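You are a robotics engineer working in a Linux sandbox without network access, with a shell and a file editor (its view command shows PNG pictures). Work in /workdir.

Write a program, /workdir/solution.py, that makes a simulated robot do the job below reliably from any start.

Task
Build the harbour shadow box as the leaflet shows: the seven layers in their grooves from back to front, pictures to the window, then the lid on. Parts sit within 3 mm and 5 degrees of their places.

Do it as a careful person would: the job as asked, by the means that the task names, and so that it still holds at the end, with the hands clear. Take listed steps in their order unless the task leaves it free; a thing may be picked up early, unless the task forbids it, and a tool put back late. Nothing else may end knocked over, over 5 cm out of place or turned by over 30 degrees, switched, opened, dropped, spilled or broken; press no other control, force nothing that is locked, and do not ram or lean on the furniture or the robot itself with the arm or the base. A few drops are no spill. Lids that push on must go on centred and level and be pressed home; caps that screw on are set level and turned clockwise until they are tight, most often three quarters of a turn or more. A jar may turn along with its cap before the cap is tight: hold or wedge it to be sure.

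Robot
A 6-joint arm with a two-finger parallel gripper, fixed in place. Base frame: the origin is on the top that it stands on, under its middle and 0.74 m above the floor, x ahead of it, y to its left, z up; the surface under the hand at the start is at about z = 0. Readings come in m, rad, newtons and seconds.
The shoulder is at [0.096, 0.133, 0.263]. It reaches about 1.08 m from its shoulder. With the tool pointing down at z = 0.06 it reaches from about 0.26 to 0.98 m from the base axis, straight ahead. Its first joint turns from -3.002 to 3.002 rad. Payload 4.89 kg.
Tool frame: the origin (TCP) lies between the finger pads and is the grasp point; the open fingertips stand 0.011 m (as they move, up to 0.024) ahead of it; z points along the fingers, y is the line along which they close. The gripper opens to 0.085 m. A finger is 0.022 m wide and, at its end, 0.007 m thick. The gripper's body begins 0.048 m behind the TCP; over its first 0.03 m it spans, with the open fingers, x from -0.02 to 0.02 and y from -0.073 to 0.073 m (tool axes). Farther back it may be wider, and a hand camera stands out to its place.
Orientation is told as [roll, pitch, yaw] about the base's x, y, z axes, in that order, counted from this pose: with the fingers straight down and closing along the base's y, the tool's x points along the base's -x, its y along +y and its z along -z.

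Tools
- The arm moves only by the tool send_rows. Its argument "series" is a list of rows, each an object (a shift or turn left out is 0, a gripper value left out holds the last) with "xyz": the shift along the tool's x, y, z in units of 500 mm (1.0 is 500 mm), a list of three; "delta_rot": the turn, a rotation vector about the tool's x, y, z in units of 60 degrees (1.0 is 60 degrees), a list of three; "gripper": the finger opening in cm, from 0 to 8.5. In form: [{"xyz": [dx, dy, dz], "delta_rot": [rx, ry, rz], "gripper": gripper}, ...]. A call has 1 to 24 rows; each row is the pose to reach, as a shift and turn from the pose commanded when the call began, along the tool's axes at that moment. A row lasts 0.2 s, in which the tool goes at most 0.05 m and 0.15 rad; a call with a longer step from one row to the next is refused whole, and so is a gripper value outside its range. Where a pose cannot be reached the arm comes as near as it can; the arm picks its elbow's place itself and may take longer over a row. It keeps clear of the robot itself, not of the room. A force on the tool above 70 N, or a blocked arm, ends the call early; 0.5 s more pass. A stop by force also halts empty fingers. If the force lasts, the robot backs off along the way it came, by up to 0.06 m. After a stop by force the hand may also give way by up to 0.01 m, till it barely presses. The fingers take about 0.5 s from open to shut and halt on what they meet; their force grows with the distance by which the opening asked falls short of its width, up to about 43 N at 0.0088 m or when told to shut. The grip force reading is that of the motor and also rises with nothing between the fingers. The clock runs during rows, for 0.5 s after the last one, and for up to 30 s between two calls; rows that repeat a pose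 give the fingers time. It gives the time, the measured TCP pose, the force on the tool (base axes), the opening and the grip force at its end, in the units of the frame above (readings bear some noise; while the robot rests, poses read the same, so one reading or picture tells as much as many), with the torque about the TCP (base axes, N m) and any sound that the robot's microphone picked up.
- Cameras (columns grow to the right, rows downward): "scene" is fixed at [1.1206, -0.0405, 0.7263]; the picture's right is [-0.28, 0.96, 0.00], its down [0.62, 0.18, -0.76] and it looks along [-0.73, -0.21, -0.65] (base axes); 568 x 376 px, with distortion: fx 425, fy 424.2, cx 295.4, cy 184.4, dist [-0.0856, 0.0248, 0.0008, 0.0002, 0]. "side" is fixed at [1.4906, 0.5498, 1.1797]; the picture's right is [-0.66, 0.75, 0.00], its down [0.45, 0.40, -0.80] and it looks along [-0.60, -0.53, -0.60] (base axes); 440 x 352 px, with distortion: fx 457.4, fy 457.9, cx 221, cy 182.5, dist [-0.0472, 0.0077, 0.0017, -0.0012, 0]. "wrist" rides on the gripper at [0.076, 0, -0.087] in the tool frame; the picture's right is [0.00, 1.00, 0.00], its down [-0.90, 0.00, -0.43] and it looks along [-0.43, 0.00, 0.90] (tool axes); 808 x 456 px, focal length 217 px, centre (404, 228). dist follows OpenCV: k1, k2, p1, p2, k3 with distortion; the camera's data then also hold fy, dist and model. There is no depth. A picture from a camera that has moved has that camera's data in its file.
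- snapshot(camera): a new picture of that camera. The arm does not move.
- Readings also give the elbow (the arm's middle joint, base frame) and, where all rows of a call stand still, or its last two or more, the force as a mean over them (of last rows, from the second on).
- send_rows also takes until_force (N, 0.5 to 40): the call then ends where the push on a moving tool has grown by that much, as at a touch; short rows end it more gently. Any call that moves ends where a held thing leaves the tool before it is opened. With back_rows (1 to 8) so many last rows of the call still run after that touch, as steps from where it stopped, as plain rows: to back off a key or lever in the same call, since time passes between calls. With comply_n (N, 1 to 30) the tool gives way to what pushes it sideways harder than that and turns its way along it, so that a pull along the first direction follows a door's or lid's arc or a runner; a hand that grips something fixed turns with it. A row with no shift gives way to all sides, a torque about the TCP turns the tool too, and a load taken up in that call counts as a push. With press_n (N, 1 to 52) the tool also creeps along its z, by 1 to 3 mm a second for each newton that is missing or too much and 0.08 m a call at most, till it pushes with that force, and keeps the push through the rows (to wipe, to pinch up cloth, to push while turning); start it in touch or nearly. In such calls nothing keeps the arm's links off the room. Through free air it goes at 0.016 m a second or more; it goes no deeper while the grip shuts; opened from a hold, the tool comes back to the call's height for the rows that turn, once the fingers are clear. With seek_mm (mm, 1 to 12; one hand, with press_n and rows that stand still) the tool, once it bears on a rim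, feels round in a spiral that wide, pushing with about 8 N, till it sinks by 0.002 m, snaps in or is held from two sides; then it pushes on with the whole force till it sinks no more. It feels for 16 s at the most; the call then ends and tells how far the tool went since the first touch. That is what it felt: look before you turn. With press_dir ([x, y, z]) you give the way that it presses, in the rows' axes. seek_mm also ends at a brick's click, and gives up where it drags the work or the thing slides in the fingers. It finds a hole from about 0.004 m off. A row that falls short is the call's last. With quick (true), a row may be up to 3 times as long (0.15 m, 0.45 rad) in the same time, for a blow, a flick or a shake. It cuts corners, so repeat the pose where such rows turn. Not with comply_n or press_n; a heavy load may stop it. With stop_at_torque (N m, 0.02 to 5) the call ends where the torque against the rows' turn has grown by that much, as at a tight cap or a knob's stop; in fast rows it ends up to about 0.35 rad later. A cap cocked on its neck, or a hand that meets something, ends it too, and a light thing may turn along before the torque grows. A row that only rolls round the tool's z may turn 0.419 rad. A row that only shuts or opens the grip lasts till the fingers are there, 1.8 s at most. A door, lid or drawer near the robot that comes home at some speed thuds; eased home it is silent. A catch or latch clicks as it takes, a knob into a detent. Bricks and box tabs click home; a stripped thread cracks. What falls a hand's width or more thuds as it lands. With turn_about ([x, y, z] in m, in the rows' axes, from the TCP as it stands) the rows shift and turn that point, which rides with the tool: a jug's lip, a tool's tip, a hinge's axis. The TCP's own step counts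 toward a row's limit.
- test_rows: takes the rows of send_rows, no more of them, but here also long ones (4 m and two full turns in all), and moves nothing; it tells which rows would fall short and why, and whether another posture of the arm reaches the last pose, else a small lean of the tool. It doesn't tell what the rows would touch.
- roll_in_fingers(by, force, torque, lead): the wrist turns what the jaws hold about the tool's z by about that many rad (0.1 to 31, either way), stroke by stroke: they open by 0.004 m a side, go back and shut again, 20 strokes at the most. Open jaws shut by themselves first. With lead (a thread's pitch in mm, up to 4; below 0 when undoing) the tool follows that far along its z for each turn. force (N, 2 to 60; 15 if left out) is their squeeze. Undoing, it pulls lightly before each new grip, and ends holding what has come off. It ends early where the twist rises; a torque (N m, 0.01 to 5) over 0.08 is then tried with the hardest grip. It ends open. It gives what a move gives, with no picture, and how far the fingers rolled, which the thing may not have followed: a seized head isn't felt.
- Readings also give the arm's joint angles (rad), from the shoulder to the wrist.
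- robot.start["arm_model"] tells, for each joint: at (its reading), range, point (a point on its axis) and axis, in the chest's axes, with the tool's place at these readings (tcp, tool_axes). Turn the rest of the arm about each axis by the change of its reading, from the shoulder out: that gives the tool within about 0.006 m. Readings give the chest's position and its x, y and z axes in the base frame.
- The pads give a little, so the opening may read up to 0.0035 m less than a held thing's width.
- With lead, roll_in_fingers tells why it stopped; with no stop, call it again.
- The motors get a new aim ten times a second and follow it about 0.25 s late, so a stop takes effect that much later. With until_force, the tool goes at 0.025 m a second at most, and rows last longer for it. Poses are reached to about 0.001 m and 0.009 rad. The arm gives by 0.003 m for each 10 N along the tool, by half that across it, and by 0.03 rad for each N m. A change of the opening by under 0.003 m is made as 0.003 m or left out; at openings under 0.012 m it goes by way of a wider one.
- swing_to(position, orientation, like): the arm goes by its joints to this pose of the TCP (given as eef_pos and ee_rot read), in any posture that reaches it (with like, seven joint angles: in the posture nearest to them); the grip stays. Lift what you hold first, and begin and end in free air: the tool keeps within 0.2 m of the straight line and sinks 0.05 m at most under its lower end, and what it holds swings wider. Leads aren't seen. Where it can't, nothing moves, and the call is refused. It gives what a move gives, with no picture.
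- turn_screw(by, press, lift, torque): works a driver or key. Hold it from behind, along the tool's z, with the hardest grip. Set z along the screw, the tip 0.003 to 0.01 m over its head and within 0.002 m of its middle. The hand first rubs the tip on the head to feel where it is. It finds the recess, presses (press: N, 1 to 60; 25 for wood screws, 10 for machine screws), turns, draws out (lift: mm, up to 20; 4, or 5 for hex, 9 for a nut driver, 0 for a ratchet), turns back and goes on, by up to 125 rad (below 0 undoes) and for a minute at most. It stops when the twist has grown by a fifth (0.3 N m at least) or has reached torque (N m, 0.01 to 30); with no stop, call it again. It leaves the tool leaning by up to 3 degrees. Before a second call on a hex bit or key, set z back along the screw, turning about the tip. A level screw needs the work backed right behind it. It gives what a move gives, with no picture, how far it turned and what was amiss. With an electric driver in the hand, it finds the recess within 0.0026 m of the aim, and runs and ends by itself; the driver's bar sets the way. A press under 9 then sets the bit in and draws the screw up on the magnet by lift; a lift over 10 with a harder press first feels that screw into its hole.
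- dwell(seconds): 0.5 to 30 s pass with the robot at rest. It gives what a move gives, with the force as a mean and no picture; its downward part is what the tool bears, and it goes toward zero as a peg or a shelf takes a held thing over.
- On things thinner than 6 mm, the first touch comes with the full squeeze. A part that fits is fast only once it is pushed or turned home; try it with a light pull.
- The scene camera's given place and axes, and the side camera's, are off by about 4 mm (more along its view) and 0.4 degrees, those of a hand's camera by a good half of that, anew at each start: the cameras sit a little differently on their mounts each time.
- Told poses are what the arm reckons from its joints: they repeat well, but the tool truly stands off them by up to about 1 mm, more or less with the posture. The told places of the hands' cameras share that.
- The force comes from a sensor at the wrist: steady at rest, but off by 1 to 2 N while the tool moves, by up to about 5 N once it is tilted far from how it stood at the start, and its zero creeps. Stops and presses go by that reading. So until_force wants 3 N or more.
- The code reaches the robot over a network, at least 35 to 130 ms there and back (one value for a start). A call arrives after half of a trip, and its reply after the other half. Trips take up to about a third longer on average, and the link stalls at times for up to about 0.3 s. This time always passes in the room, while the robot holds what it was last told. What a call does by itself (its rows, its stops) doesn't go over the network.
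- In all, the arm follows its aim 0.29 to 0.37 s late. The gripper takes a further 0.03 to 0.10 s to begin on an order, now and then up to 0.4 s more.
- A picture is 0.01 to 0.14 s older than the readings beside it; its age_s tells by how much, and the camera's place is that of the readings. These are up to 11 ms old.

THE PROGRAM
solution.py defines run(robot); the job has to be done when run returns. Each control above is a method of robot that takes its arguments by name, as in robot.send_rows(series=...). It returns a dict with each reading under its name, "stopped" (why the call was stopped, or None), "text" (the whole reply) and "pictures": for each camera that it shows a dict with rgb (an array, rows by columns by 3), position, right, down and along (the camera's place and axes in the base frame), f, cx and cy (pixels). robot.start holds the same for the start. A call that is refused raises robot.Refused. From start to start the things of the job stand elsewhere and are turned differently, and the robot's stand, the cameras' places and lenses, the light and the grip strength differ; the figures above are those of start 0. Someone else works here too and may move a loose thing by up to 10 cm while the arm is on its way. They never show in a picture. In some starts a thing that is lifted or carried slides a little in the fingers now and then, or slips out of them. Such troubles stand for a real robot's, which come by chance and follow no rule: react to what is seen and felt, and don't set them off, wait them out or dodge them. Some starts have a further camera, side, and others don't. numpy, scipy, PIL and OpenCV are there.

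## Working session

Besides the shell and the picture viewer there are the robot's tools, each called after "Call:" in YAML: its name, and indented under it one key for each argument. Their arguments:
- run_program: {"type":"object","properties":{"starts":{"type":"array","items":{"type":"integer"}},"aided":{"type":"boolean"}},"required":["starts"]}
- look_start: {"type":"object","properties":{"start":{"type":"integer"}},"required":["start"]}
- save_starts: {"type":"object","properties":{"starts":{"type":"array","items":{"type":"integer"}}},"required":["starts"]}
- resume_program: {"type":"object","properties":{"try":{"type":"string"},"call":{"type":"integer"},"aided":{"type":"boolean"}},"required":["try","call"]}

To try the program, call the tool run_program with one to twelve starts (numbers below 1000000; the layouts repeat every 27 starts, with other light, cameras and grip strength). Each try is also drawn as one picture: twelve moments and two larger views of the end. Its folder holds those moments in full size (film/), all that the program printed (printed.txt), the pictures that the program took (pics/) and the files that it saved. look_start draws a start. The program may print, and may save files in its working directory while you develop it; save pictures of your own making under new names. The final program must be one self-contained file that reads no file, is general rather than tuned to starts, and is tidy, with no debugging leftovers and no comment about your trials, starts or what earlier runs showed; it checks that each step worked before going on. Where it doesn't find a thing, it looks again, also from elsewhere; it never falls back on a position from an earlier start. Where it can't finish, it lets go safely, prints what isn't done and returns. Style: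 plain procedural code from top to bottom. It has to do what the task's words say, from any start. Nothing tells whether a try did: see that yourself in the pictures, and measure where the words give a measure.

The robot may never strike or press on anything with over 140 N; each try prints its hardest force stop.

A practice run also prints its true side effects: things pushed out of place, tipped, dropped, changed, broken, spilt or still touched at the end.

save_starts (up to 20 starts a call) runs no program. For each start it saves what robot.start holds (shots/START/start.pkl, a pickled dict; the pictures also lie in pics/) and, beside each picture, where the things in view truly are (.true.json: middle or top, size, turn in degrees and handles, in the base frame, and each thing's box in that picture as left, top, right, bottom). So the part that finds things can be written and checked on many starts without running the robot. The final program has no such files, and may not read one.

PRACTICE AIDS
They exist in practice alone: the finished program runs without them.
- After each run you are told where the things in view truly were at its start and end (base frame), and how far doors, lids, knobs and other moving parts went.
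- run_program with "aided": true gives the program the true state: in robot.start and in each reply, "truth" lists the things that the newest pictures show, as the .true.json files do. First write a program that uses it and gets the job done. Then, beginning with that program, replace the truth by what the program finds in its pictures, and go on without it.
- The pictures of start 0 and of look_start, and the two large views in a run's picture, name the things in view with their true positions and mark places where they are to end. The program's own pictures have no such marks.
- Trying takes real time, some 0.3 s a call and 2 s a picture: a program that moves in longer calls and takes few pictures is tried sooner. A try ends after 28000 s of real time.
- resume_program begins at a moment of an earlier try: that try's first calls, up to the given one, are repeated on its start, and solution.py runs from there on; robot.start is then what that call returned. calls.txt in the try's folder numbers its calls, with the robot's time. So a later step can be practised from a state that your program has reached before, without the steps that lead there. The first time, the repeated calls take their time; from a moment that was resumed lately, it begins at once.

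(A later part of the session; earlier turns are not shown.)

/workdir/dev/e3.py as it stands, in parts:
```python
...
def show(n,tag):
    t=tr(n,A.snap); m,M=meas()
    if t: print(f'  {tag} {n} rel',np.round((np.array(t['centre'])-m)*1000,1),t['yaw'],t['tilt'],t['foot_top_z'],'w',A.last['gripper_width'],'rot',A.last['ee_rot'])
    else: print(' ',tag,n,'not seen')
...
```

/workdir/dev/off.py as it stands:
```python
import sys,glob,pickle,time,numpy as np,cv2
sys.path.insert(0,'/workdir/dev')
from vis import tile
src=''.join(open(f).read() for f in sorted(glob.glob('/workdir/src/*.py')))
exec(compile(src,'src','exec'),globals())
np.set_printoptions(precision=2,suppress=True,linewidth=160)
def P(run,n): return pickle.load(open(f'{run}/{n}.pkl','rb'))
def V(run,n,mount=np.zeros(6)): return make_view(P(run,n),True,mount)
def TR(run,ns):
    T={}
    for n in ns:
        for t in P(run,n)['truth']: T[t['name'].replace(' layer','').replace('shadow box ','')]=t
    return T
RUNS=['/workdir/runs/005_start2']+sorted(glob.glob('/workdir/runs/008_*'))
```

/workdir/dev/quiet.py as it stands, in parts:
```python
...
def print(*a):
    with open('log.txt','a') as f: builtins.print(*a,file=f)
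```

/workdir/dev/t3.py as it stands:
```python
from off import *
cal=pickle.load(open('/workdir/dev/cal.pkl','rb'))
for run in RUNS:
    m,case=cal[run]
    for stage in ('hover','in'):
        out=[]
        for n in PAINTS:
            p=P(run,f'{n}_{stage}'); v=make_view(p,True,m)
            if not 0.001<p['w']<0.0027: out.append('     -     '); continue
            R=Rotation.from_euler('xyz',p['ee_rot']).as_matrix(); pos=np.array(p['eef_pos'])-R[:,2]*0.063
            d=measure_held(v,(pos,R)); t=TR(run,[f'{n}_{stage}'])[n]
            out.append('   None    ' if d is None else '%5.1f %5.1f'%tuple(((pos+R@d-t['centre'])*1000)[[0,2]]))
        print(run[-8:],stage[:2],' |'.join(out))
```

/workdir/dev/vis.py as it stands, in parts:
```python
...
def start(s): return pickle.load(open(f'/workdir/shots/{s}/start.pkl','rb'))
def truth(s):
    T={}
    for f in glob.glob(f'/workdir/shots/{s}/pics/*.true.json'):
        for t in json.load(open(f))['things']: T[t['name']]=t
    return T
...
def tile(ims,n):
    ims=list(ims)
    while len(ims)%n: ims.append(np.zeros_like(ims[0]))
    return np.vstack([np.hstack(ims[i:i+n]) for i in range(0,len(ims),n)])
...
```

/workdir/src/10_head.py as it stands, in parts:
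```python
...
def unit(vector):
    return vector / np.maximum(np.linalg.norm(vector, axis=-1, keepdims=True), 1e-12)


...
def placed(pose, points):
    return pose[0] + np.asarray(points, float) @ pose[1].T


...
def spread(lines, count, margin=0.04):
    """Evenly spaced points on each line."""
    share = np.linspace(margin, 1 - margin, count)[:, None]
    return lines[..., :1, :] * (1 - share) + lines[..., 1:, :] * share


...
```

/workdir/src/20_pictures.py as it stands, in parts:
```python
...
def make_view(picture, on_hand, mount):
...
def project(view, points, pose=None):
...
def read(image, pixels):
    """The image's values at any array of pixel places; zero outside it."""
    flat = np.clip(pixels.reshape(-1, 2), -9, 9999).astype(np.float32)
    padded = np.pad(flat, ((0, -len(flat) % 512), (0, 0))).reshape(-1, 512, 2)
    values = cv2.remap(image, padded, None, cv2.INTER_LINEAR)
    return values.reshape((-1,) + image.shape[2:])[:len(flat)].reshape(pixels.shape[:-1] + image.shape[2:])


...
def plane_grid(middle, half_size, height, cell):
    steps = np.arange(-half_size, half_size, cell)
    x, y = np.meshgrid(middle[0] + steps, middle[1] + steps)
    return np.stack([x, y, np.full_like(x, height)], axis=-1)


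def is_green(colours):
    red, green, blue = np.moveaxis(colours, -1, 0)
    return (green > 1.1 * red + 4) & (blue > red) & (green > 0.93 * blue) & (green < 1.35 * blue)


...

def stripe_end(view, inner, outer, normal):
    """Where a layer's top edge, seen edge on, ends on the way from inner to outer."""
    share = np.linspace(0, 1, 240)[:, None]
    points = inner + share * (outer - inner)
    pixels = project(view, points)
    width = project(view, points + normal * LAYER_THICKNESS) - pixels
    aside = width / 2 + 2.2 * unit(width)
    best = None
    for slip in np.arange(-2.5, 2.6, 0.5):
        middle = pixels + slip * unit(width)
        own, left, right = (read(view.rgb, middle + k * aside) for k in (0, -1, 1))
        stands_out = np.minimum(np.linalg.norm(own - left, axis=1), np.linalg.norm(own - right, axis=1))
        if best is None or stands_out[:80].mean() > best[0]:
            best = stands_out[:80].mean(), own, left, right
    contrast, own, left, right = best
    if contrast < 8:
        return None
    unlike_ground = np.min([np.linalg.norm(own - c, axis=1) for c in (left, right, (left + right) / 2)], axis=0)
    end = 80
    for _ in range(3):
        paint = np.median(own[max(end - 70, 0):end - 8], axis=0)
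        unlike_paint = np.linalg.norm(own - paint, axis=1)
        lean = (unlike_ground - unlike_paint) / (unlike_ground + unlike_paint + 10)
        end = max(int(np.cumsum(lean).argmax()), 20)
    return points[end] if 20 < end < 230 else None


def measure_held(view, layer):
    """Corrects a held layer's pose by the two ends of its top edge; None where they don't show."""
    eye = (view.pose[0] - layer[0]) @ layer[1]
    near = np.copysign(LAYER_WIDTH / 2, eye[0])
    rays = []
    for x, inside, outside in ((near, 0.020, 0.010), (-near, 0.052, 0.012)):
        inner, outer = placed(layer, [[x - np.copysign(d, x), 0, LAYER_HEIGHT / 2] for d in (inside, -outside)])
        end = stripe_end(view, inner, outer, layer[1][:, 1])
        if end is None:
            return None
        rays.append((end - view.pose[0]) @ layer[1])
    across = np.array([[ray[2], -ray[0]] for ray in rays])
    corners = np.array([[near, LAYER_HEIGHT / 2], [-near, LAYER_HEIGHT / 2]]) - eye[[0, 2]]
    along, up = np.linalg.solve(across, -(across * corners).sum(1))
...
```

View /workdir/v/a.png

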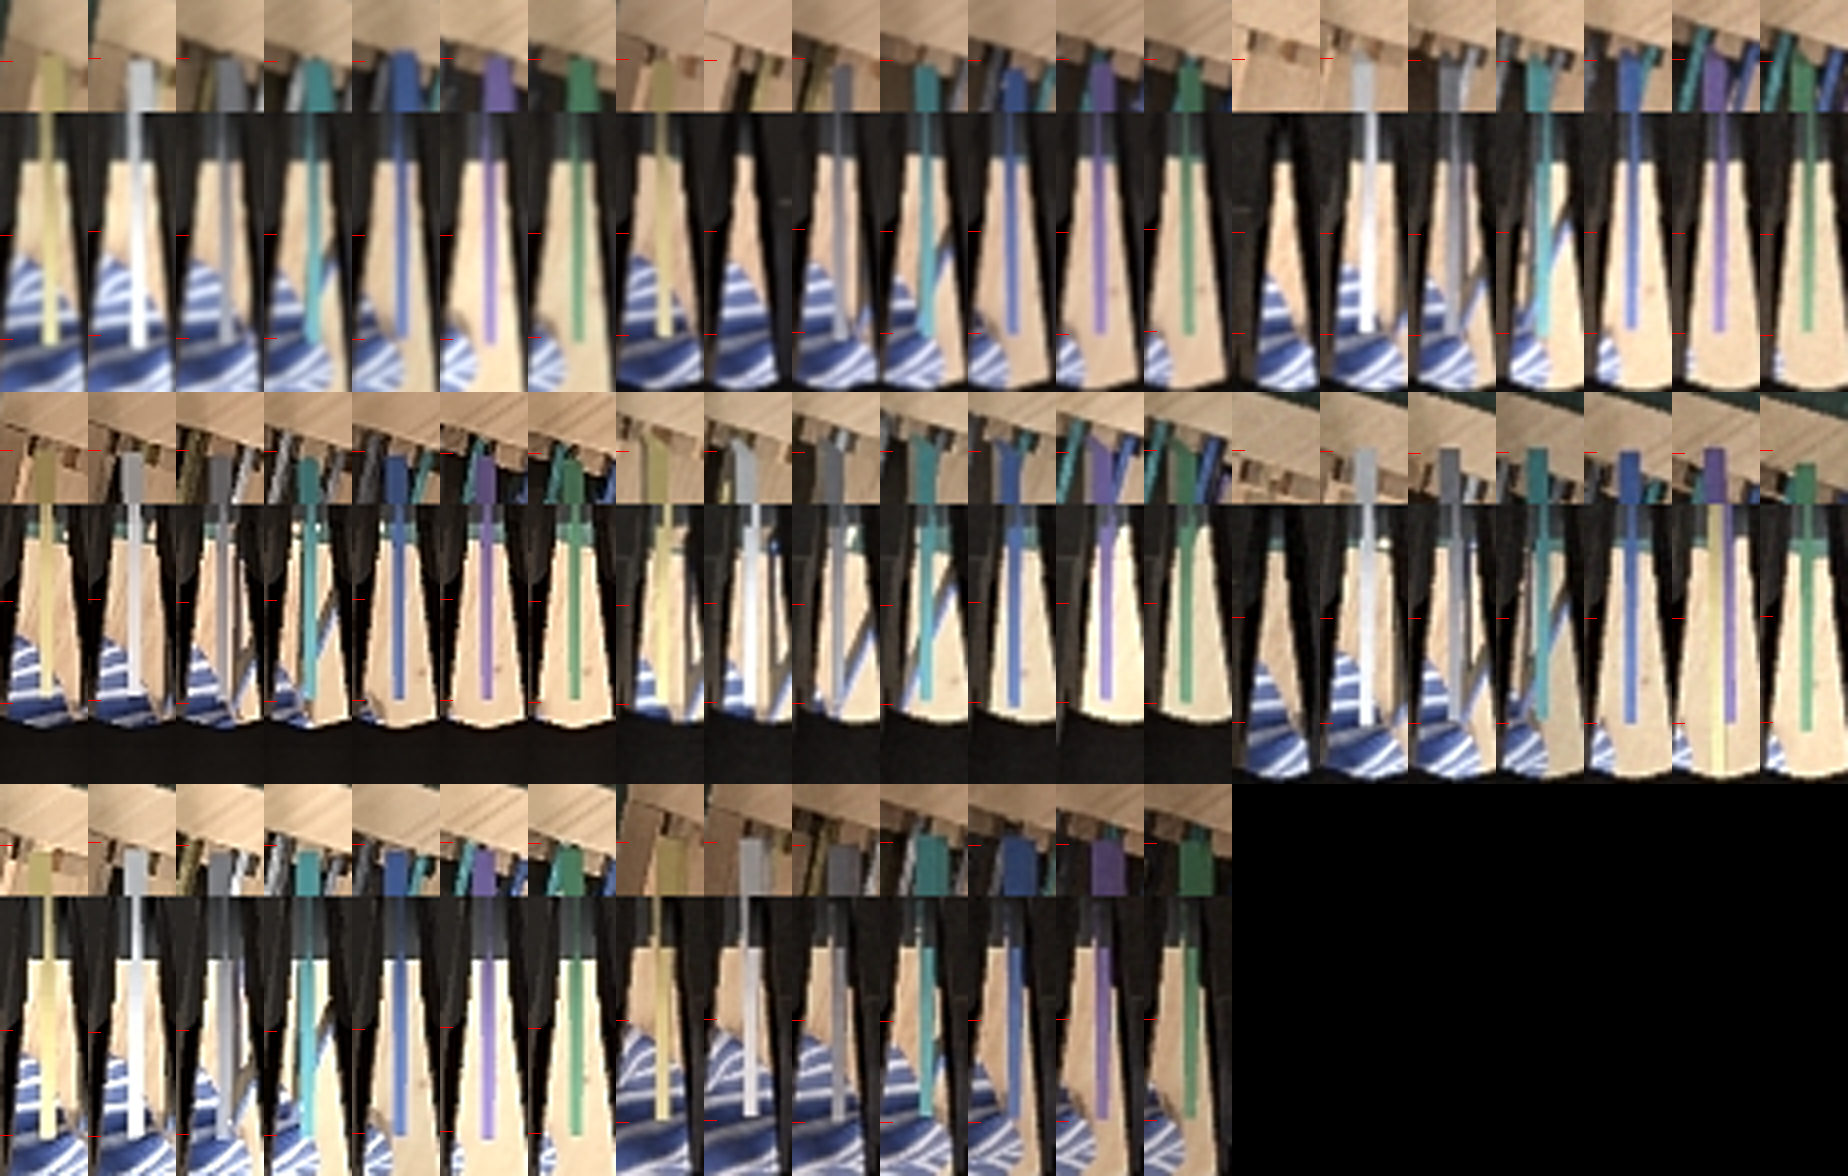

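```bash
cd /workdir && python3 - <<'E'
s=open('src/20_pictures.py').read()
i=s.index('def stripe_end(')
s=s[:i]+'''def stripe_end(view, inner, outer, normal):
    """Where a layer's top edge, seen edge on, ends on the way from inner to outer."""
    points = spread(np.array([inner, outer]), 200, 0)
    pixels = project(view, points)
    width = project(view, points + normal * LAYER_THICKNESS) - pixels
    aside = width / 2 + 1.8 * unit(width)
    tries = [[read(view.rgb, pixels + slip * unit(width) + k * aside) for k in (0, -1, 1)]
             for slip in np.arange(-2, 2.1, 0.5)]
    contrasts = [np.linalg.norm(own - np.array([left, right, (left + right) / 2]), axis=2).min(axis=0)
                 for own, left, right in tries]
    best = np.argmax([contrast[:120].mean() for contrast in contrasts])
    own, unlike_ground = tries[best][0], contrasts[best]
    if unlike_ground[:40].mean() < 8:
        return None
    end = 40
    for _ in range(4):
        paint = np.median(own[max(end - 60, 0):end - 8], axis=0)
        gain = np.clip(own @ paint / (paint @ paint), 0.8, 1.2)
        unlike_paint = np.linalg.norm(own - gain[:, None] * paint, axis=1)
        likeness = (unlike_ground - 1.5 * unlike_paint - 2) / (unlike_ground + unlike_paint + 10)
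        end = max(int(np.cumsum(likeness).argmax()), 20)
    return points[end] if 20 < end < 195 else None


def measure_held(view, layer):
    """How far a held layer lies from this pose along its width and height; None where its ends don't show."""
    eye = (view.pose[0] - layer[0]) @ layer[1]
    near = np.copysign(LAYER_WIDTH / 2, eye[0])
    corners, across = [], []
    for x, inside in ((near, 0.024), (-near, 0.032)):
        inner, outer = placed(layer, [[x - np.copysign(d, x), 0, LAYER_HEIGHT / 2] for d in (inside, -0.012)])
        end = stripe_end(view, inner, outer, layer[1][:, 1])
        if end is None:
            return None
        ray = (end - view.pose[0]) @ layer[1]
        corners.append([x - eye[0], np.copysign(LAYER_HEIGHT / 2, ray[0] * x) - eye[2]])
        across.append([ray[2], -ray[0]])
    along, up = np.linalg.solve(across, -(np.array(across) * corners).sum(1))
    return np.array([along, 0, up])
'''
open('src/20_pictures.py','w').write(s)
E
cd dev && python3 t3.py
cat > t6.py <<'E'
from off import *
from vis import start,truth
ims=[]
for s in range(30):
    st=start(s); T=truth(s); M=np.array(T['shadow box case']['centre'][:2])-[0,.04]
    out=[]
    for cam in ('scene','side'):
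        if cam not in st['pictures']: continue
        v=make_view(st['pictures'][cam],False,None)
        g=plane_grid((0.4,0),0.8,MAT_THICKNESS,0.005)
        m=is_green(read(v.soft,project(v,g))).astype(np.uint8)
        m=cv2.morphologyEx(m,cv2.MORPH_OPEN,np.ones((3,3)))
        c=cv2.morphologyEx(m,cv2.MORPH_CLOSE,np.ones((15,15)))
        n,lab,stt,_=cv2.connectedComponentsWithStats(c)
        k=1+stt[1:,4].argmax()
        pts=g[(lab==k)&(m>0)][:,:2].astype(np.float32)
        (cx,cy),(w,h),a=cv2.minAreaRect(pts)
        out.append((cam,np.round((np.array([cx,cy])-M)*1000),round(w,2),round(h,2),round(a),len(pts)))
        if cam=='scene': ims.append(cv2.resize(m*200+c*50,(200,200)))
    print(s,*out)
cv2.imwrite('/workdir/v/a.png',tile(ims,8))
E
python3 t6.py
```

```text
5_start2 ho    None     |   None     |   None     |   None     |   None     |   None     |   None    
5_start2 in    None     |   None     |   None     |   None     |   None     |   None     |   None    
8_start1 ho    None     |     -      |   None     |   None     |   None     |   None     |   None    
8_start1 in    None     |     -      |   None     |   None     |   None     |   None     |   None    
_start13 ho      -      |   None     |   None     |   None     |   None     |   None     |   None    
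_start13 in      -      |   None     |   None     |   None     |   None     |   None     |   None    
_start21 ho    None     |   None     |   None     |   None     |   None     |   None     |   None    
_start21 in    None     |   None     |   None     |   None     |   None     |   None     |   None    
8_start3 ho    None     |   None     |   None     |   None     |   None     |   None     |   None    
8_start3 in    None     |   None     |   None     |   None     |   None     |   None     |   None    
_start34 ho      -      |   None     |   None     |   None     |   None     |     -      |   None    
_start34 in      -      |   None     |   None     |   None     |   None     |     -      |   None    
_start42 ho    None     |   None     |   None     |   None     |   None     |   None     |   None    
_start42 in    None     |   None     |   None     |   None     |   None     |   None     |   None    
8_start5 ho    None     |   None     |   None     |   None     |   None     |   None     |   None    
8_start5 in    None     |   None     |   None     |   None     |   None     |     -      |   None    
8_start7 ho    None     |   None     |   None     |     -      |   None     |   None     |   None    
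8_start7 in    None     |   None     |   None     |     -      |   None     |   None     |   None    
0 ('scene', array([6., 5.]), 0.31, 0.65, 90, 3234) ('side', array([ 99., -11.]), 0.46, 0.31, 1, 2308)
1 ('scene', array([ 96., -10.]), 0.46, 0.31, 0, 2638) ('side', array([103., -13.]), 0.34, 0.46, 90, 1824)
2 ('scene', array([91.,  2.]), 0.46, 0.3, 0, 2205) ('side', array([96.,  7.]), 0.46, 0.3, 0, 2524)
3 ('scene', array([92., -3.]), 0.45, 0.3, 0, 2070) ('side', array([90., -0.]), 0.46, 0.3, 0, 2299)
4 ('scene', array([-5., -0.]), 0.66, 0.31, 0, 3174) ('side', array([95.,  2.]), 0.29, 0.46, 90, 2142)
5 ('scene', array([88., -5.]), 0.31, 0.47, 90, 2522) ('side', array([78.,  5.]), 0.45, 0.3, 0, 2177)
6 ('scene', array([108.,  13.]), 0.31, 0.45, 90, 2447) ('side', array([2., 5.]), 0.65, 0.31, 0, 4130)
7 ('scene', array([-45.,   8.]), 0.31, 0.75, 90, 3239) ('side', array([-5., 13.]), 0.31, 0.65, 90, 2855)
8 ('scene', array([-38.,   0.]), 0.31, 0.74, 90, 3469) ('side', array([105.,  -2.]), 0.31, 0.46, 90, 2213)
9 ('scene', array([-4., -5.]), 0.66, 0.31, 0, 3694) ('side', array([-7., -2.]), 0.31, 0.66, 90, 2708)
10 ('scene', array([88., -0.]), 0.31, 0.47, 90, 2863) ('side', array([ 91., -18.]), 0.46, 0.33, 0, 2199)
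11 ('scene', array([ 86., -10.]), 0.31, 0.47, 90, 2445) ('side', array([91., -3.]), 0.46, 0.3, 0, 2404)
12 ('scene', array([-40.,  -5.]), 0.31, 0.74, 90, 3207) ('side', array([77., -8.]), 0.49, 0.3, 0, 2526)
13 ('scene', array([-37.,   0.]), 0.31, 0.73, 90, 3223) ('side', array([-24.,   3.]), 0.7, 0.3, 0, 3278)
14 ('scene', array([-23., -10.]), 0.7, 0.31, 0, 3110) ('side', array([-20.,   7.]), 0.69, 0.3, 0, 3059)
15 ('scene', array([106.,   2.]), 0.46, 0.31, 1, 2292) ('side', array([-19.,   2.]), 0.7, 0.3, 0, 3076)
16 ('scene', array([91.,  2.]), 0.46, 0.3, 0, 2602) ('side', array([86.,  2.]), 0.47, 0.3, 0, 2406)
17 ('scene', array([6., 2.]), 0.64, 0.3, 0, 3780) ('side', array([103.,  -3.]), 0.45, 0.32, 0, 2402)Traceback (most recent call last):
  File "/workdir/dev/t6.py", line 5, in <module>
    st=start(s); T=truth(s); M=np.array(T['shadow box case']['centre'][:2])-[0,.04]
                                        ~^^^^^^^^^^^^^^^^^^^
KeyError: 'shadow box case'
```

```bash
cd /workdir && sed -i 's/\[\[x - np.copysign(d, x), 0, LAYER_HEIGHT \/ 2\] for d in (inside, -0.012)\]/[[x - d * np.sign(x), 0, LAYER_HEIGHT \/ 2] for d in (inside, -0.012)]/' src/20_pictures.py && cd dev && python3 t3.py
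cat > t6.py <<'E'
from off import *
from vis import start,truth
ims=[]
for s in range(30):
    st=start(s); T=truth(s); M=np.array(T['cliff layer']['centre'][:2])-[.225,-.126] if 'cliff layer' in T else np.array(T['kelp layer']['centre'][:2])-[.225,-.046]
    out=[]
    for cam in ('scene','side'):
        if cam not in st['pictures']: continue
        v=make_view(st['pictures'][cam],False,None)
        g=plane_grid((0.4,0),0.8,MAT_THICKNESS,0.005)
        m=is_green(read(v.soft,project(v,g))).astype(np.uint8)
        m=cv2.morphologyEx(m,cv2.MORPH_OPEN,np.ones((3,3)))
        c=cv2.morphologyEx(m,cv2.MORPH_CLOSE,np.ones((35,35)))
        n,lab,stt,_=cv2.connectedComponentsWithStats(c)
        k=1+stt[1:,4].argmax()
        pts=g[(lab==k)&(m>0)][:,:2].astype(np.float32)
        (cx,cy),(w,h),a=cv2.minAreaRect(pts)
        out.append((cam,np.round((np.array([cx,cy])-M)*1000).tolist(),round(w,2),round(h,2),round(a),len(pts)))
        if cam=='scene': ims.append(cv2.resize(m*200+c*50,(200,200)))
    print(s,*out)
cv2.imwrite('/workdir/v/a.png',tile(ims,8))
E
python3 t6.py
```

```text
5_start2 ho  -0.2   0.8 |  0.3   1.9 |  0.4   1.4 |  0.8   2.8 |  0.7   0.1 |  0.5   0.4 |  0.3  -0.0
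5_start2 in  -0.4   1.1 | -0.0   1.7 | -0.3   0.7 |  0.5   0.4 |  0.0   0.5 | -0.7   0.8 |  0.4  -0.6
8_start1 ho   0.5  -0.7 |     -      |  0.4  -0.6 |  0.2  -0.1 |  0.9  -1.3 | -0.8  -0.4 | -0.0   0.6
8_start1 in   0.2   0.1 |     -      |  1.1  -0.4 | -0.1  -0.2 |  0.4  -0.4 |  0.1   0.6 | -0.1  -0.2
_start13 ho      -      |  2.5  -1.6 |  3.6  -4.2 |  2.8  -1.8 |  2.0  -2.3 |  2.6  -2.0 |  3.0  -1.6
_start13 in      -      |  3.3  -2.1 |  3.3  -1.1 |  3.3  -2.8 |  2.8  -2.2 |  3.6  -1.9 |  3.0  -3.4
_start21 ho  -0.1  -1.0 |  0.8  -0.7 |  0.4  -1.1 |  0.7  -2.5 | -0.6  -0.6 | -0.4  -0.1 |  0.4  -0.6
_start21 in  -0.3  -1.0 |  0.2  -1.0 | -0.0   2.3 |  0.9   1.9 |  0.9  -0.9 |  0.3  -0.6 |  0.0  -0.8
8_start3 ho   2.1  -2.2 |  2.4  -1.6 | -1.2   3.1 |  2.6  -2.3 |  3.5  -1.4 |  0.7  -0.5 | 35.9 -23.7
8_start3 in   3.1  -2.0 |  3.9  -2.2 |  3.8   0.4 |  3.4  -2.2 |  4.5  -2.2 |  3.6  -2.2 |  9.3  -5.7
_start34 ho      -      |  0.6   0.5 |  0.0  -1.1 |  0.0   0.0 |  0.3  -0.8 |     -      |  0.4   0.6
_start34 in      -      | -0.5   0.1 | -0.1   2.5 | -0.1   0.5 |  0.3   0.3 |     -      | -0.3   1.1
_start42 ho  -0.1   0.9 |  0.5   0.2 | -0.3  -2.3 | -0.2   2.7 |  0.2  -0.3 | -0.0   0.7 |  0.5   0.4
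_start42 in  -0.1   0.2 |  0.2   0.7 | -0.3   0.7 | -0.2   0.1 | -0.4   0.4 |  0.6   0.8 |  0.6   0.3
8_start5 ho  -0.3  -0.6 | -0.2   0.1 |  1.0  -0.5 |  0.7  -1.0 | -0.0  -0.7 | -0.4   0.1 | -1.4   0.2
8_start5 in   0.3  -0.5 |  0.1  -0.2 | -0.1   0.1 | -0.8   0.9 | -0.2   0.2 |     -      | -0.8  -0.7
8_start7 ho   0.0   0.8 | -0.6   0.5 |  1.2  -7.3 |     -      |  1.4  -1.0 |  1.2  -0.3 |  2.1  -0.2
8_start7 in   0.0   1.2 | -1.1   0.8 | -0.3   0.0 |     -      |  1.3   0.0 |  0.6   0.2 |  0.9  -0.8
0 ('scene', [6.0, 5.0], 0.31, 0.65, 90, 3234) ('side', [99.0, -11.0], 0.46, 0.31, 1, 2308)
1 ('scene', [96.0, -10.0], 0.46, 0.31, 0, 2638) ('side', [103.0, -13.0], 0.34, 0.46, 90, 1824)
2 ('scene', [91.0, 2.0], 0.46, 0.3, 0, 2205) ('side', [-4.0, 7.0], 0.66, 0.3, 0, 2652)
3 ('scene', [92.0, -2.0], 0.45, 0.3, 0, 2070) ('side', [90.0, 1.0], 0.46, 0.3, 0, 2299)
4 ('scene', [-5.0, -0.0], 0.66, 0.31, 0, 3174) ('side', [0.0, 2.0], 0.29, 0.65, 90, 2300)
5 ('scene', [88.0, -5.0], 0.31, 0.47, 90, 2522) ('side', [78.0, 5.0], 0.45, 0.3, 0, 2177)
6 ('scene', [108.0, 13.0], 0.31, 0.45, 90, 2447) ('side', [2.0, 5.0], 0.65, 0.31, 0, 4130)
7 ('scene', [-45.0, 8.0], 0.31, 0.75, 90, 3239) ('side', [-5.0, 13.0], 0.31, 0.65, 90, 2855)
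8 ('scene', [-38.0, 0.0], 0.31, 0.74, 90, 3469) ('side', [105.0, -2.0], 0.31, 0.46, 90, 2213)
9 ('scene', [-4.0, -5.0], 0.66, 0.31, 0, 3694) ('side', [-7.0, -2.0], 0.31, 0.66, 90, 2708)
10 ('scene', [-72.0, -0.0], 0.31, 0.79, 90, 3091) ('side', [91.0, -18.0], 0.46, 0.33, 0, 2199)
11 ('scene', [86.0, -10.0], 0.31, 0.47, 90, 2445) ('side', [91.0, -3.0], 0.46, 0.3, 0, 2404)
12 ('scene', [-40.0, -95.0], 0.49, 0.74, 90, 3216) ('side', [0.0, -7.0], 0.31, 0.65, 90, 2756)
13 ('scene', [-37.0, 0.0], 0.31, 0.73, 90, 3223) ('side', [-24.0, 3.0], 0.7, 0.3, 0, 3278)
14 ('scene', [-23.0, -10.0], 0.7, 0.31, 0, 3110) ('side', [-20.0, 7.0], 0.69, 0.3, 0, 3059)
15 ('scene', [106.0, 2.0], 0.46, 0.31, 1, 2292) ('side', [-19.0, 2.0], 0.7, 0.3, 0, 3076)
16 ('scene', [-59.0, 2.0], 0.76, 0.3, 0, 2963) ('side', [-6.0, 2.0], 0.31, 0.65, 90, 2666)
17 ('scene', [6.0, 2.0], 0.64, 0.3, 0, 3780) ('side', [103.0, -3.0], 0.45, 0.32, 0, 2402)
18 ('scene', [83.0, 7.0], 0.3, 0.46, 90, 2634) ('side', [-9.0, -0.0], 0.31, 0.66, 90, 3179)
19 ('scene', [0.0, 5.0], 0.3, 0.65, 90, 2707) ('side', [-47.0, 0.0], 0.31, 0.75, 90, 2966)
20 ('scene', [97.0, -0.0], 0.46, 0.31, 0, 2207) ('side', [5.0, 2.0], 0.65, 0.3, 0, 2912)
21 ('scene', [-62.0, -90.0], 0.5, 0.79, 90, 3012) ('side', [101.0, -10.0], 0.32, 0.45, 90, 1771)
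22 ('scene', [-40.0, 10.0], 0.74, 0.31, 0, 3460) ('side', [97.0, 2.0], 0.31, 0.46, 90, 2335)
23 ('scene', [-41.0, 10.0], 0.3, 0.75, 90, 2547) ('side', [104.0, -1.0], 0.45, 0.3, 1, 1991)
24 ('scene', [1.0, 5.0], 0.31, 0.65, 89, 3048) ('side', [97.0, 10.0], 0.3, 0.45, 90, 1870)
25 ('scene', [103.0, 10.0], 0.31, 0.46, 90, 2308) ('side', [91.0, 2.0], 0.46, 0.3, 0, 2521)
26 ('scene', [1.0, -3.0], 0.65, 0.3, 0, 2812) ('side', [1.0, 0.0], 0.31, 0.65, 90, 4197)
27 ('scene', [-38.0, -15.0], 0.31, 0.72, 90, 3122) ('side', [5.0, -8.0], 0.65, 0.3, 0, 2910)
28 ('scene', [100.0, 2.0], 0.46, 0.3, 0, 2443) ('side', [107.0, 7.0], 0.44, 0.29, 0, 1949)
29 ('scene', [96.0, -0.0], 0.31, 0.46, 90, 2508) ('side', [93.0, 2.0], 0.44, 0.29, 0, 1913)
```

View /workdir/v/a.png

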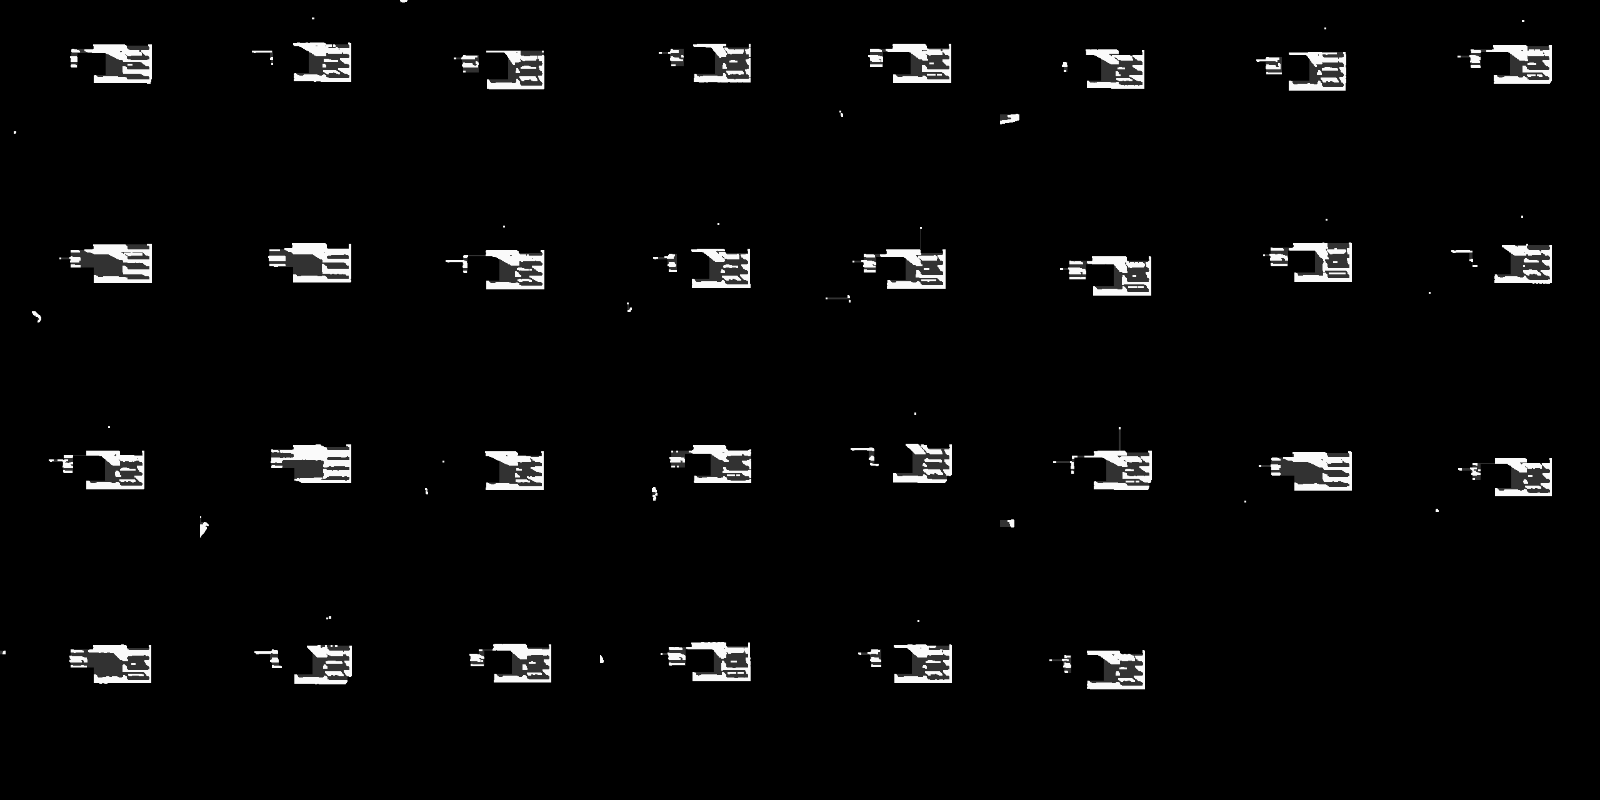

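```bash
cd /workdir && ls runs/008_start1/pics | head -5; cat runs/008_start1/pics/$(ls runs/008_start1/pics | grep json | head -1); echo; head -12 runs/008_start1/calls.txt; grep -n "lid" runs/008_start7/log.txt | cut -c1-230; grep -n STOP runs/008_start34/log.txt | cut -c1-260 | head -3
```

```text
000_scene.json
000_scene.png
000_side.json
000_side.png
000_wrist.json
{"position": [1.4233, 0.1954, 0.8191], "right": [-0.4464, 0.8948, 0.0], "down": [0.4662, 0.2326, -0.8535], "along": [-0.7638, -0.3811, -0.521], "f": 480.2, "cx": 295.4, "cy": 184.4, "fy": 479.3, "dist": [-0.0856, 0.0248, 0.0008, 0.0002, 0], "model": "radial", "age_s": 0.028}
1 0.9 s send_rows
2 4.2 s send_rows
3 4.3 s snapshot
4 6.2 s send_rows
5 6.4 s snapshot
6 9.1 s send_rows
7 9.2 s snapshot
8 11.0 s send_rows
9 11.1 s snapshot
10 13.7 s send_rows
11 13.8 s snapshot
12 16.4 s send_rows
73:lid at t 216.9 p [0.2643, -0.2011, 0.0517] r [0.002, 0.438, 0.0] F [-0.6, -1.0, 0.1] T [0.14, -0.07, -0.06] w 0.0448 g 0.0 stop None
74:lid shut t 218.4 p [0.2642, -0.2006, 0.0517] r [0.005, 0.438, 0.002] F [-0.6, -0.9, -0.2] T [0.15, 0.04, -0.04] w 0.0239 g 38.9 stop None
75:lid up t 222.8 p [0.2652, -0.2006, 0.2214] r [0.004, 0.438, 0.0] F [-0.2, -0.9, -2.2] T [0.12, 0.01, -0.07] w 0.0237 g 39.0 stop None
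76:  up lid rel [-10.2  -0.4 -27.4] 180.0 0 [0.175, 0.213] w 0.0237 rot [0.004, 0.438, 0.0]
77:  hover lid rel [-10.5   0.  -27.7] 180.0 0 [0.175, 0.212] w 0.0237 rot [0.004, 0.438, 0.0]
80:lid down t 228.4 p [0.4899, -0.2553, 0.1864] r [0.003, 0.438, 0.0] F [0.4, -0.6, 0.7] T [0.13, -0.01, -0.07] w 0.0237 g 38.8 stop stopped in row 1: the force on the tool changed by as much as was asked; the commanded pose now l
81:  down lid rel [ -9.9   0.3 -27.4] 180.0 0 [0.141, 0.177] w 0.0237 rot [0.003, 0.438, 0.0]
82:{'name': 'shadow box lid', 'centre': [0.48, -0.255, 0.159], 'size': [0.177, 0.111, 0.036], 'yaw': 180.0, 'tilt': 0, 'foot_top_z': [0.141, 0.177]}
4:STOP t 40.8 p [0.3792, -0.3436, 0.2888] r [0.002, 0.003, -0.002] F [-0.4, -0.2, 0.5] T [0.05, -0.08, 0.02] w 0.0 g 24.6 stop stopped in row 6: the held thing left the tool; the commanded pose is now the measured one
56:STOP t 181.2 p [0.4805, -0.2331, 0.2663] r [0.002, -0.002, 0.259] F [-0.6, 0.6, 0.6] T [-0.04, -0.15, 0.03] w 0.0035 g 29.5 stop stopped in row 1: the force on the tool changed by as much as was asked; the commanded pose now lies on the row's line, as far a
59:STOP t 184.1 p [0.4798, -0.2283, 0.2646] r [-0.002, 0.002, 0.005] F [-0.9, 0.2, -0.8] T [-0.02, -0.12, 0.02] w 0.0035 g 29.8 stop stopped in row 1: the force on the tool changed by as much as was asked; the commanded pose now lies on the row's line, as far 
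```

```bash
cd /workdir/dev && cat > t5.py <<'E'
from off import *
run=RUNS[1]
ims=[cv2.resize(P(run,n)['rgb'][:,:,::-1],None,fx=.8,fy=.8,interpolation=cv2.INTER_AREA) for n in ('lid0','lid2','lid4','lid5','lid7','cal1')]
cv2.imwrite('/workdir/v/a.png',tile(ims,2))
E
python3 t5.py
```

```text
(no output)
```

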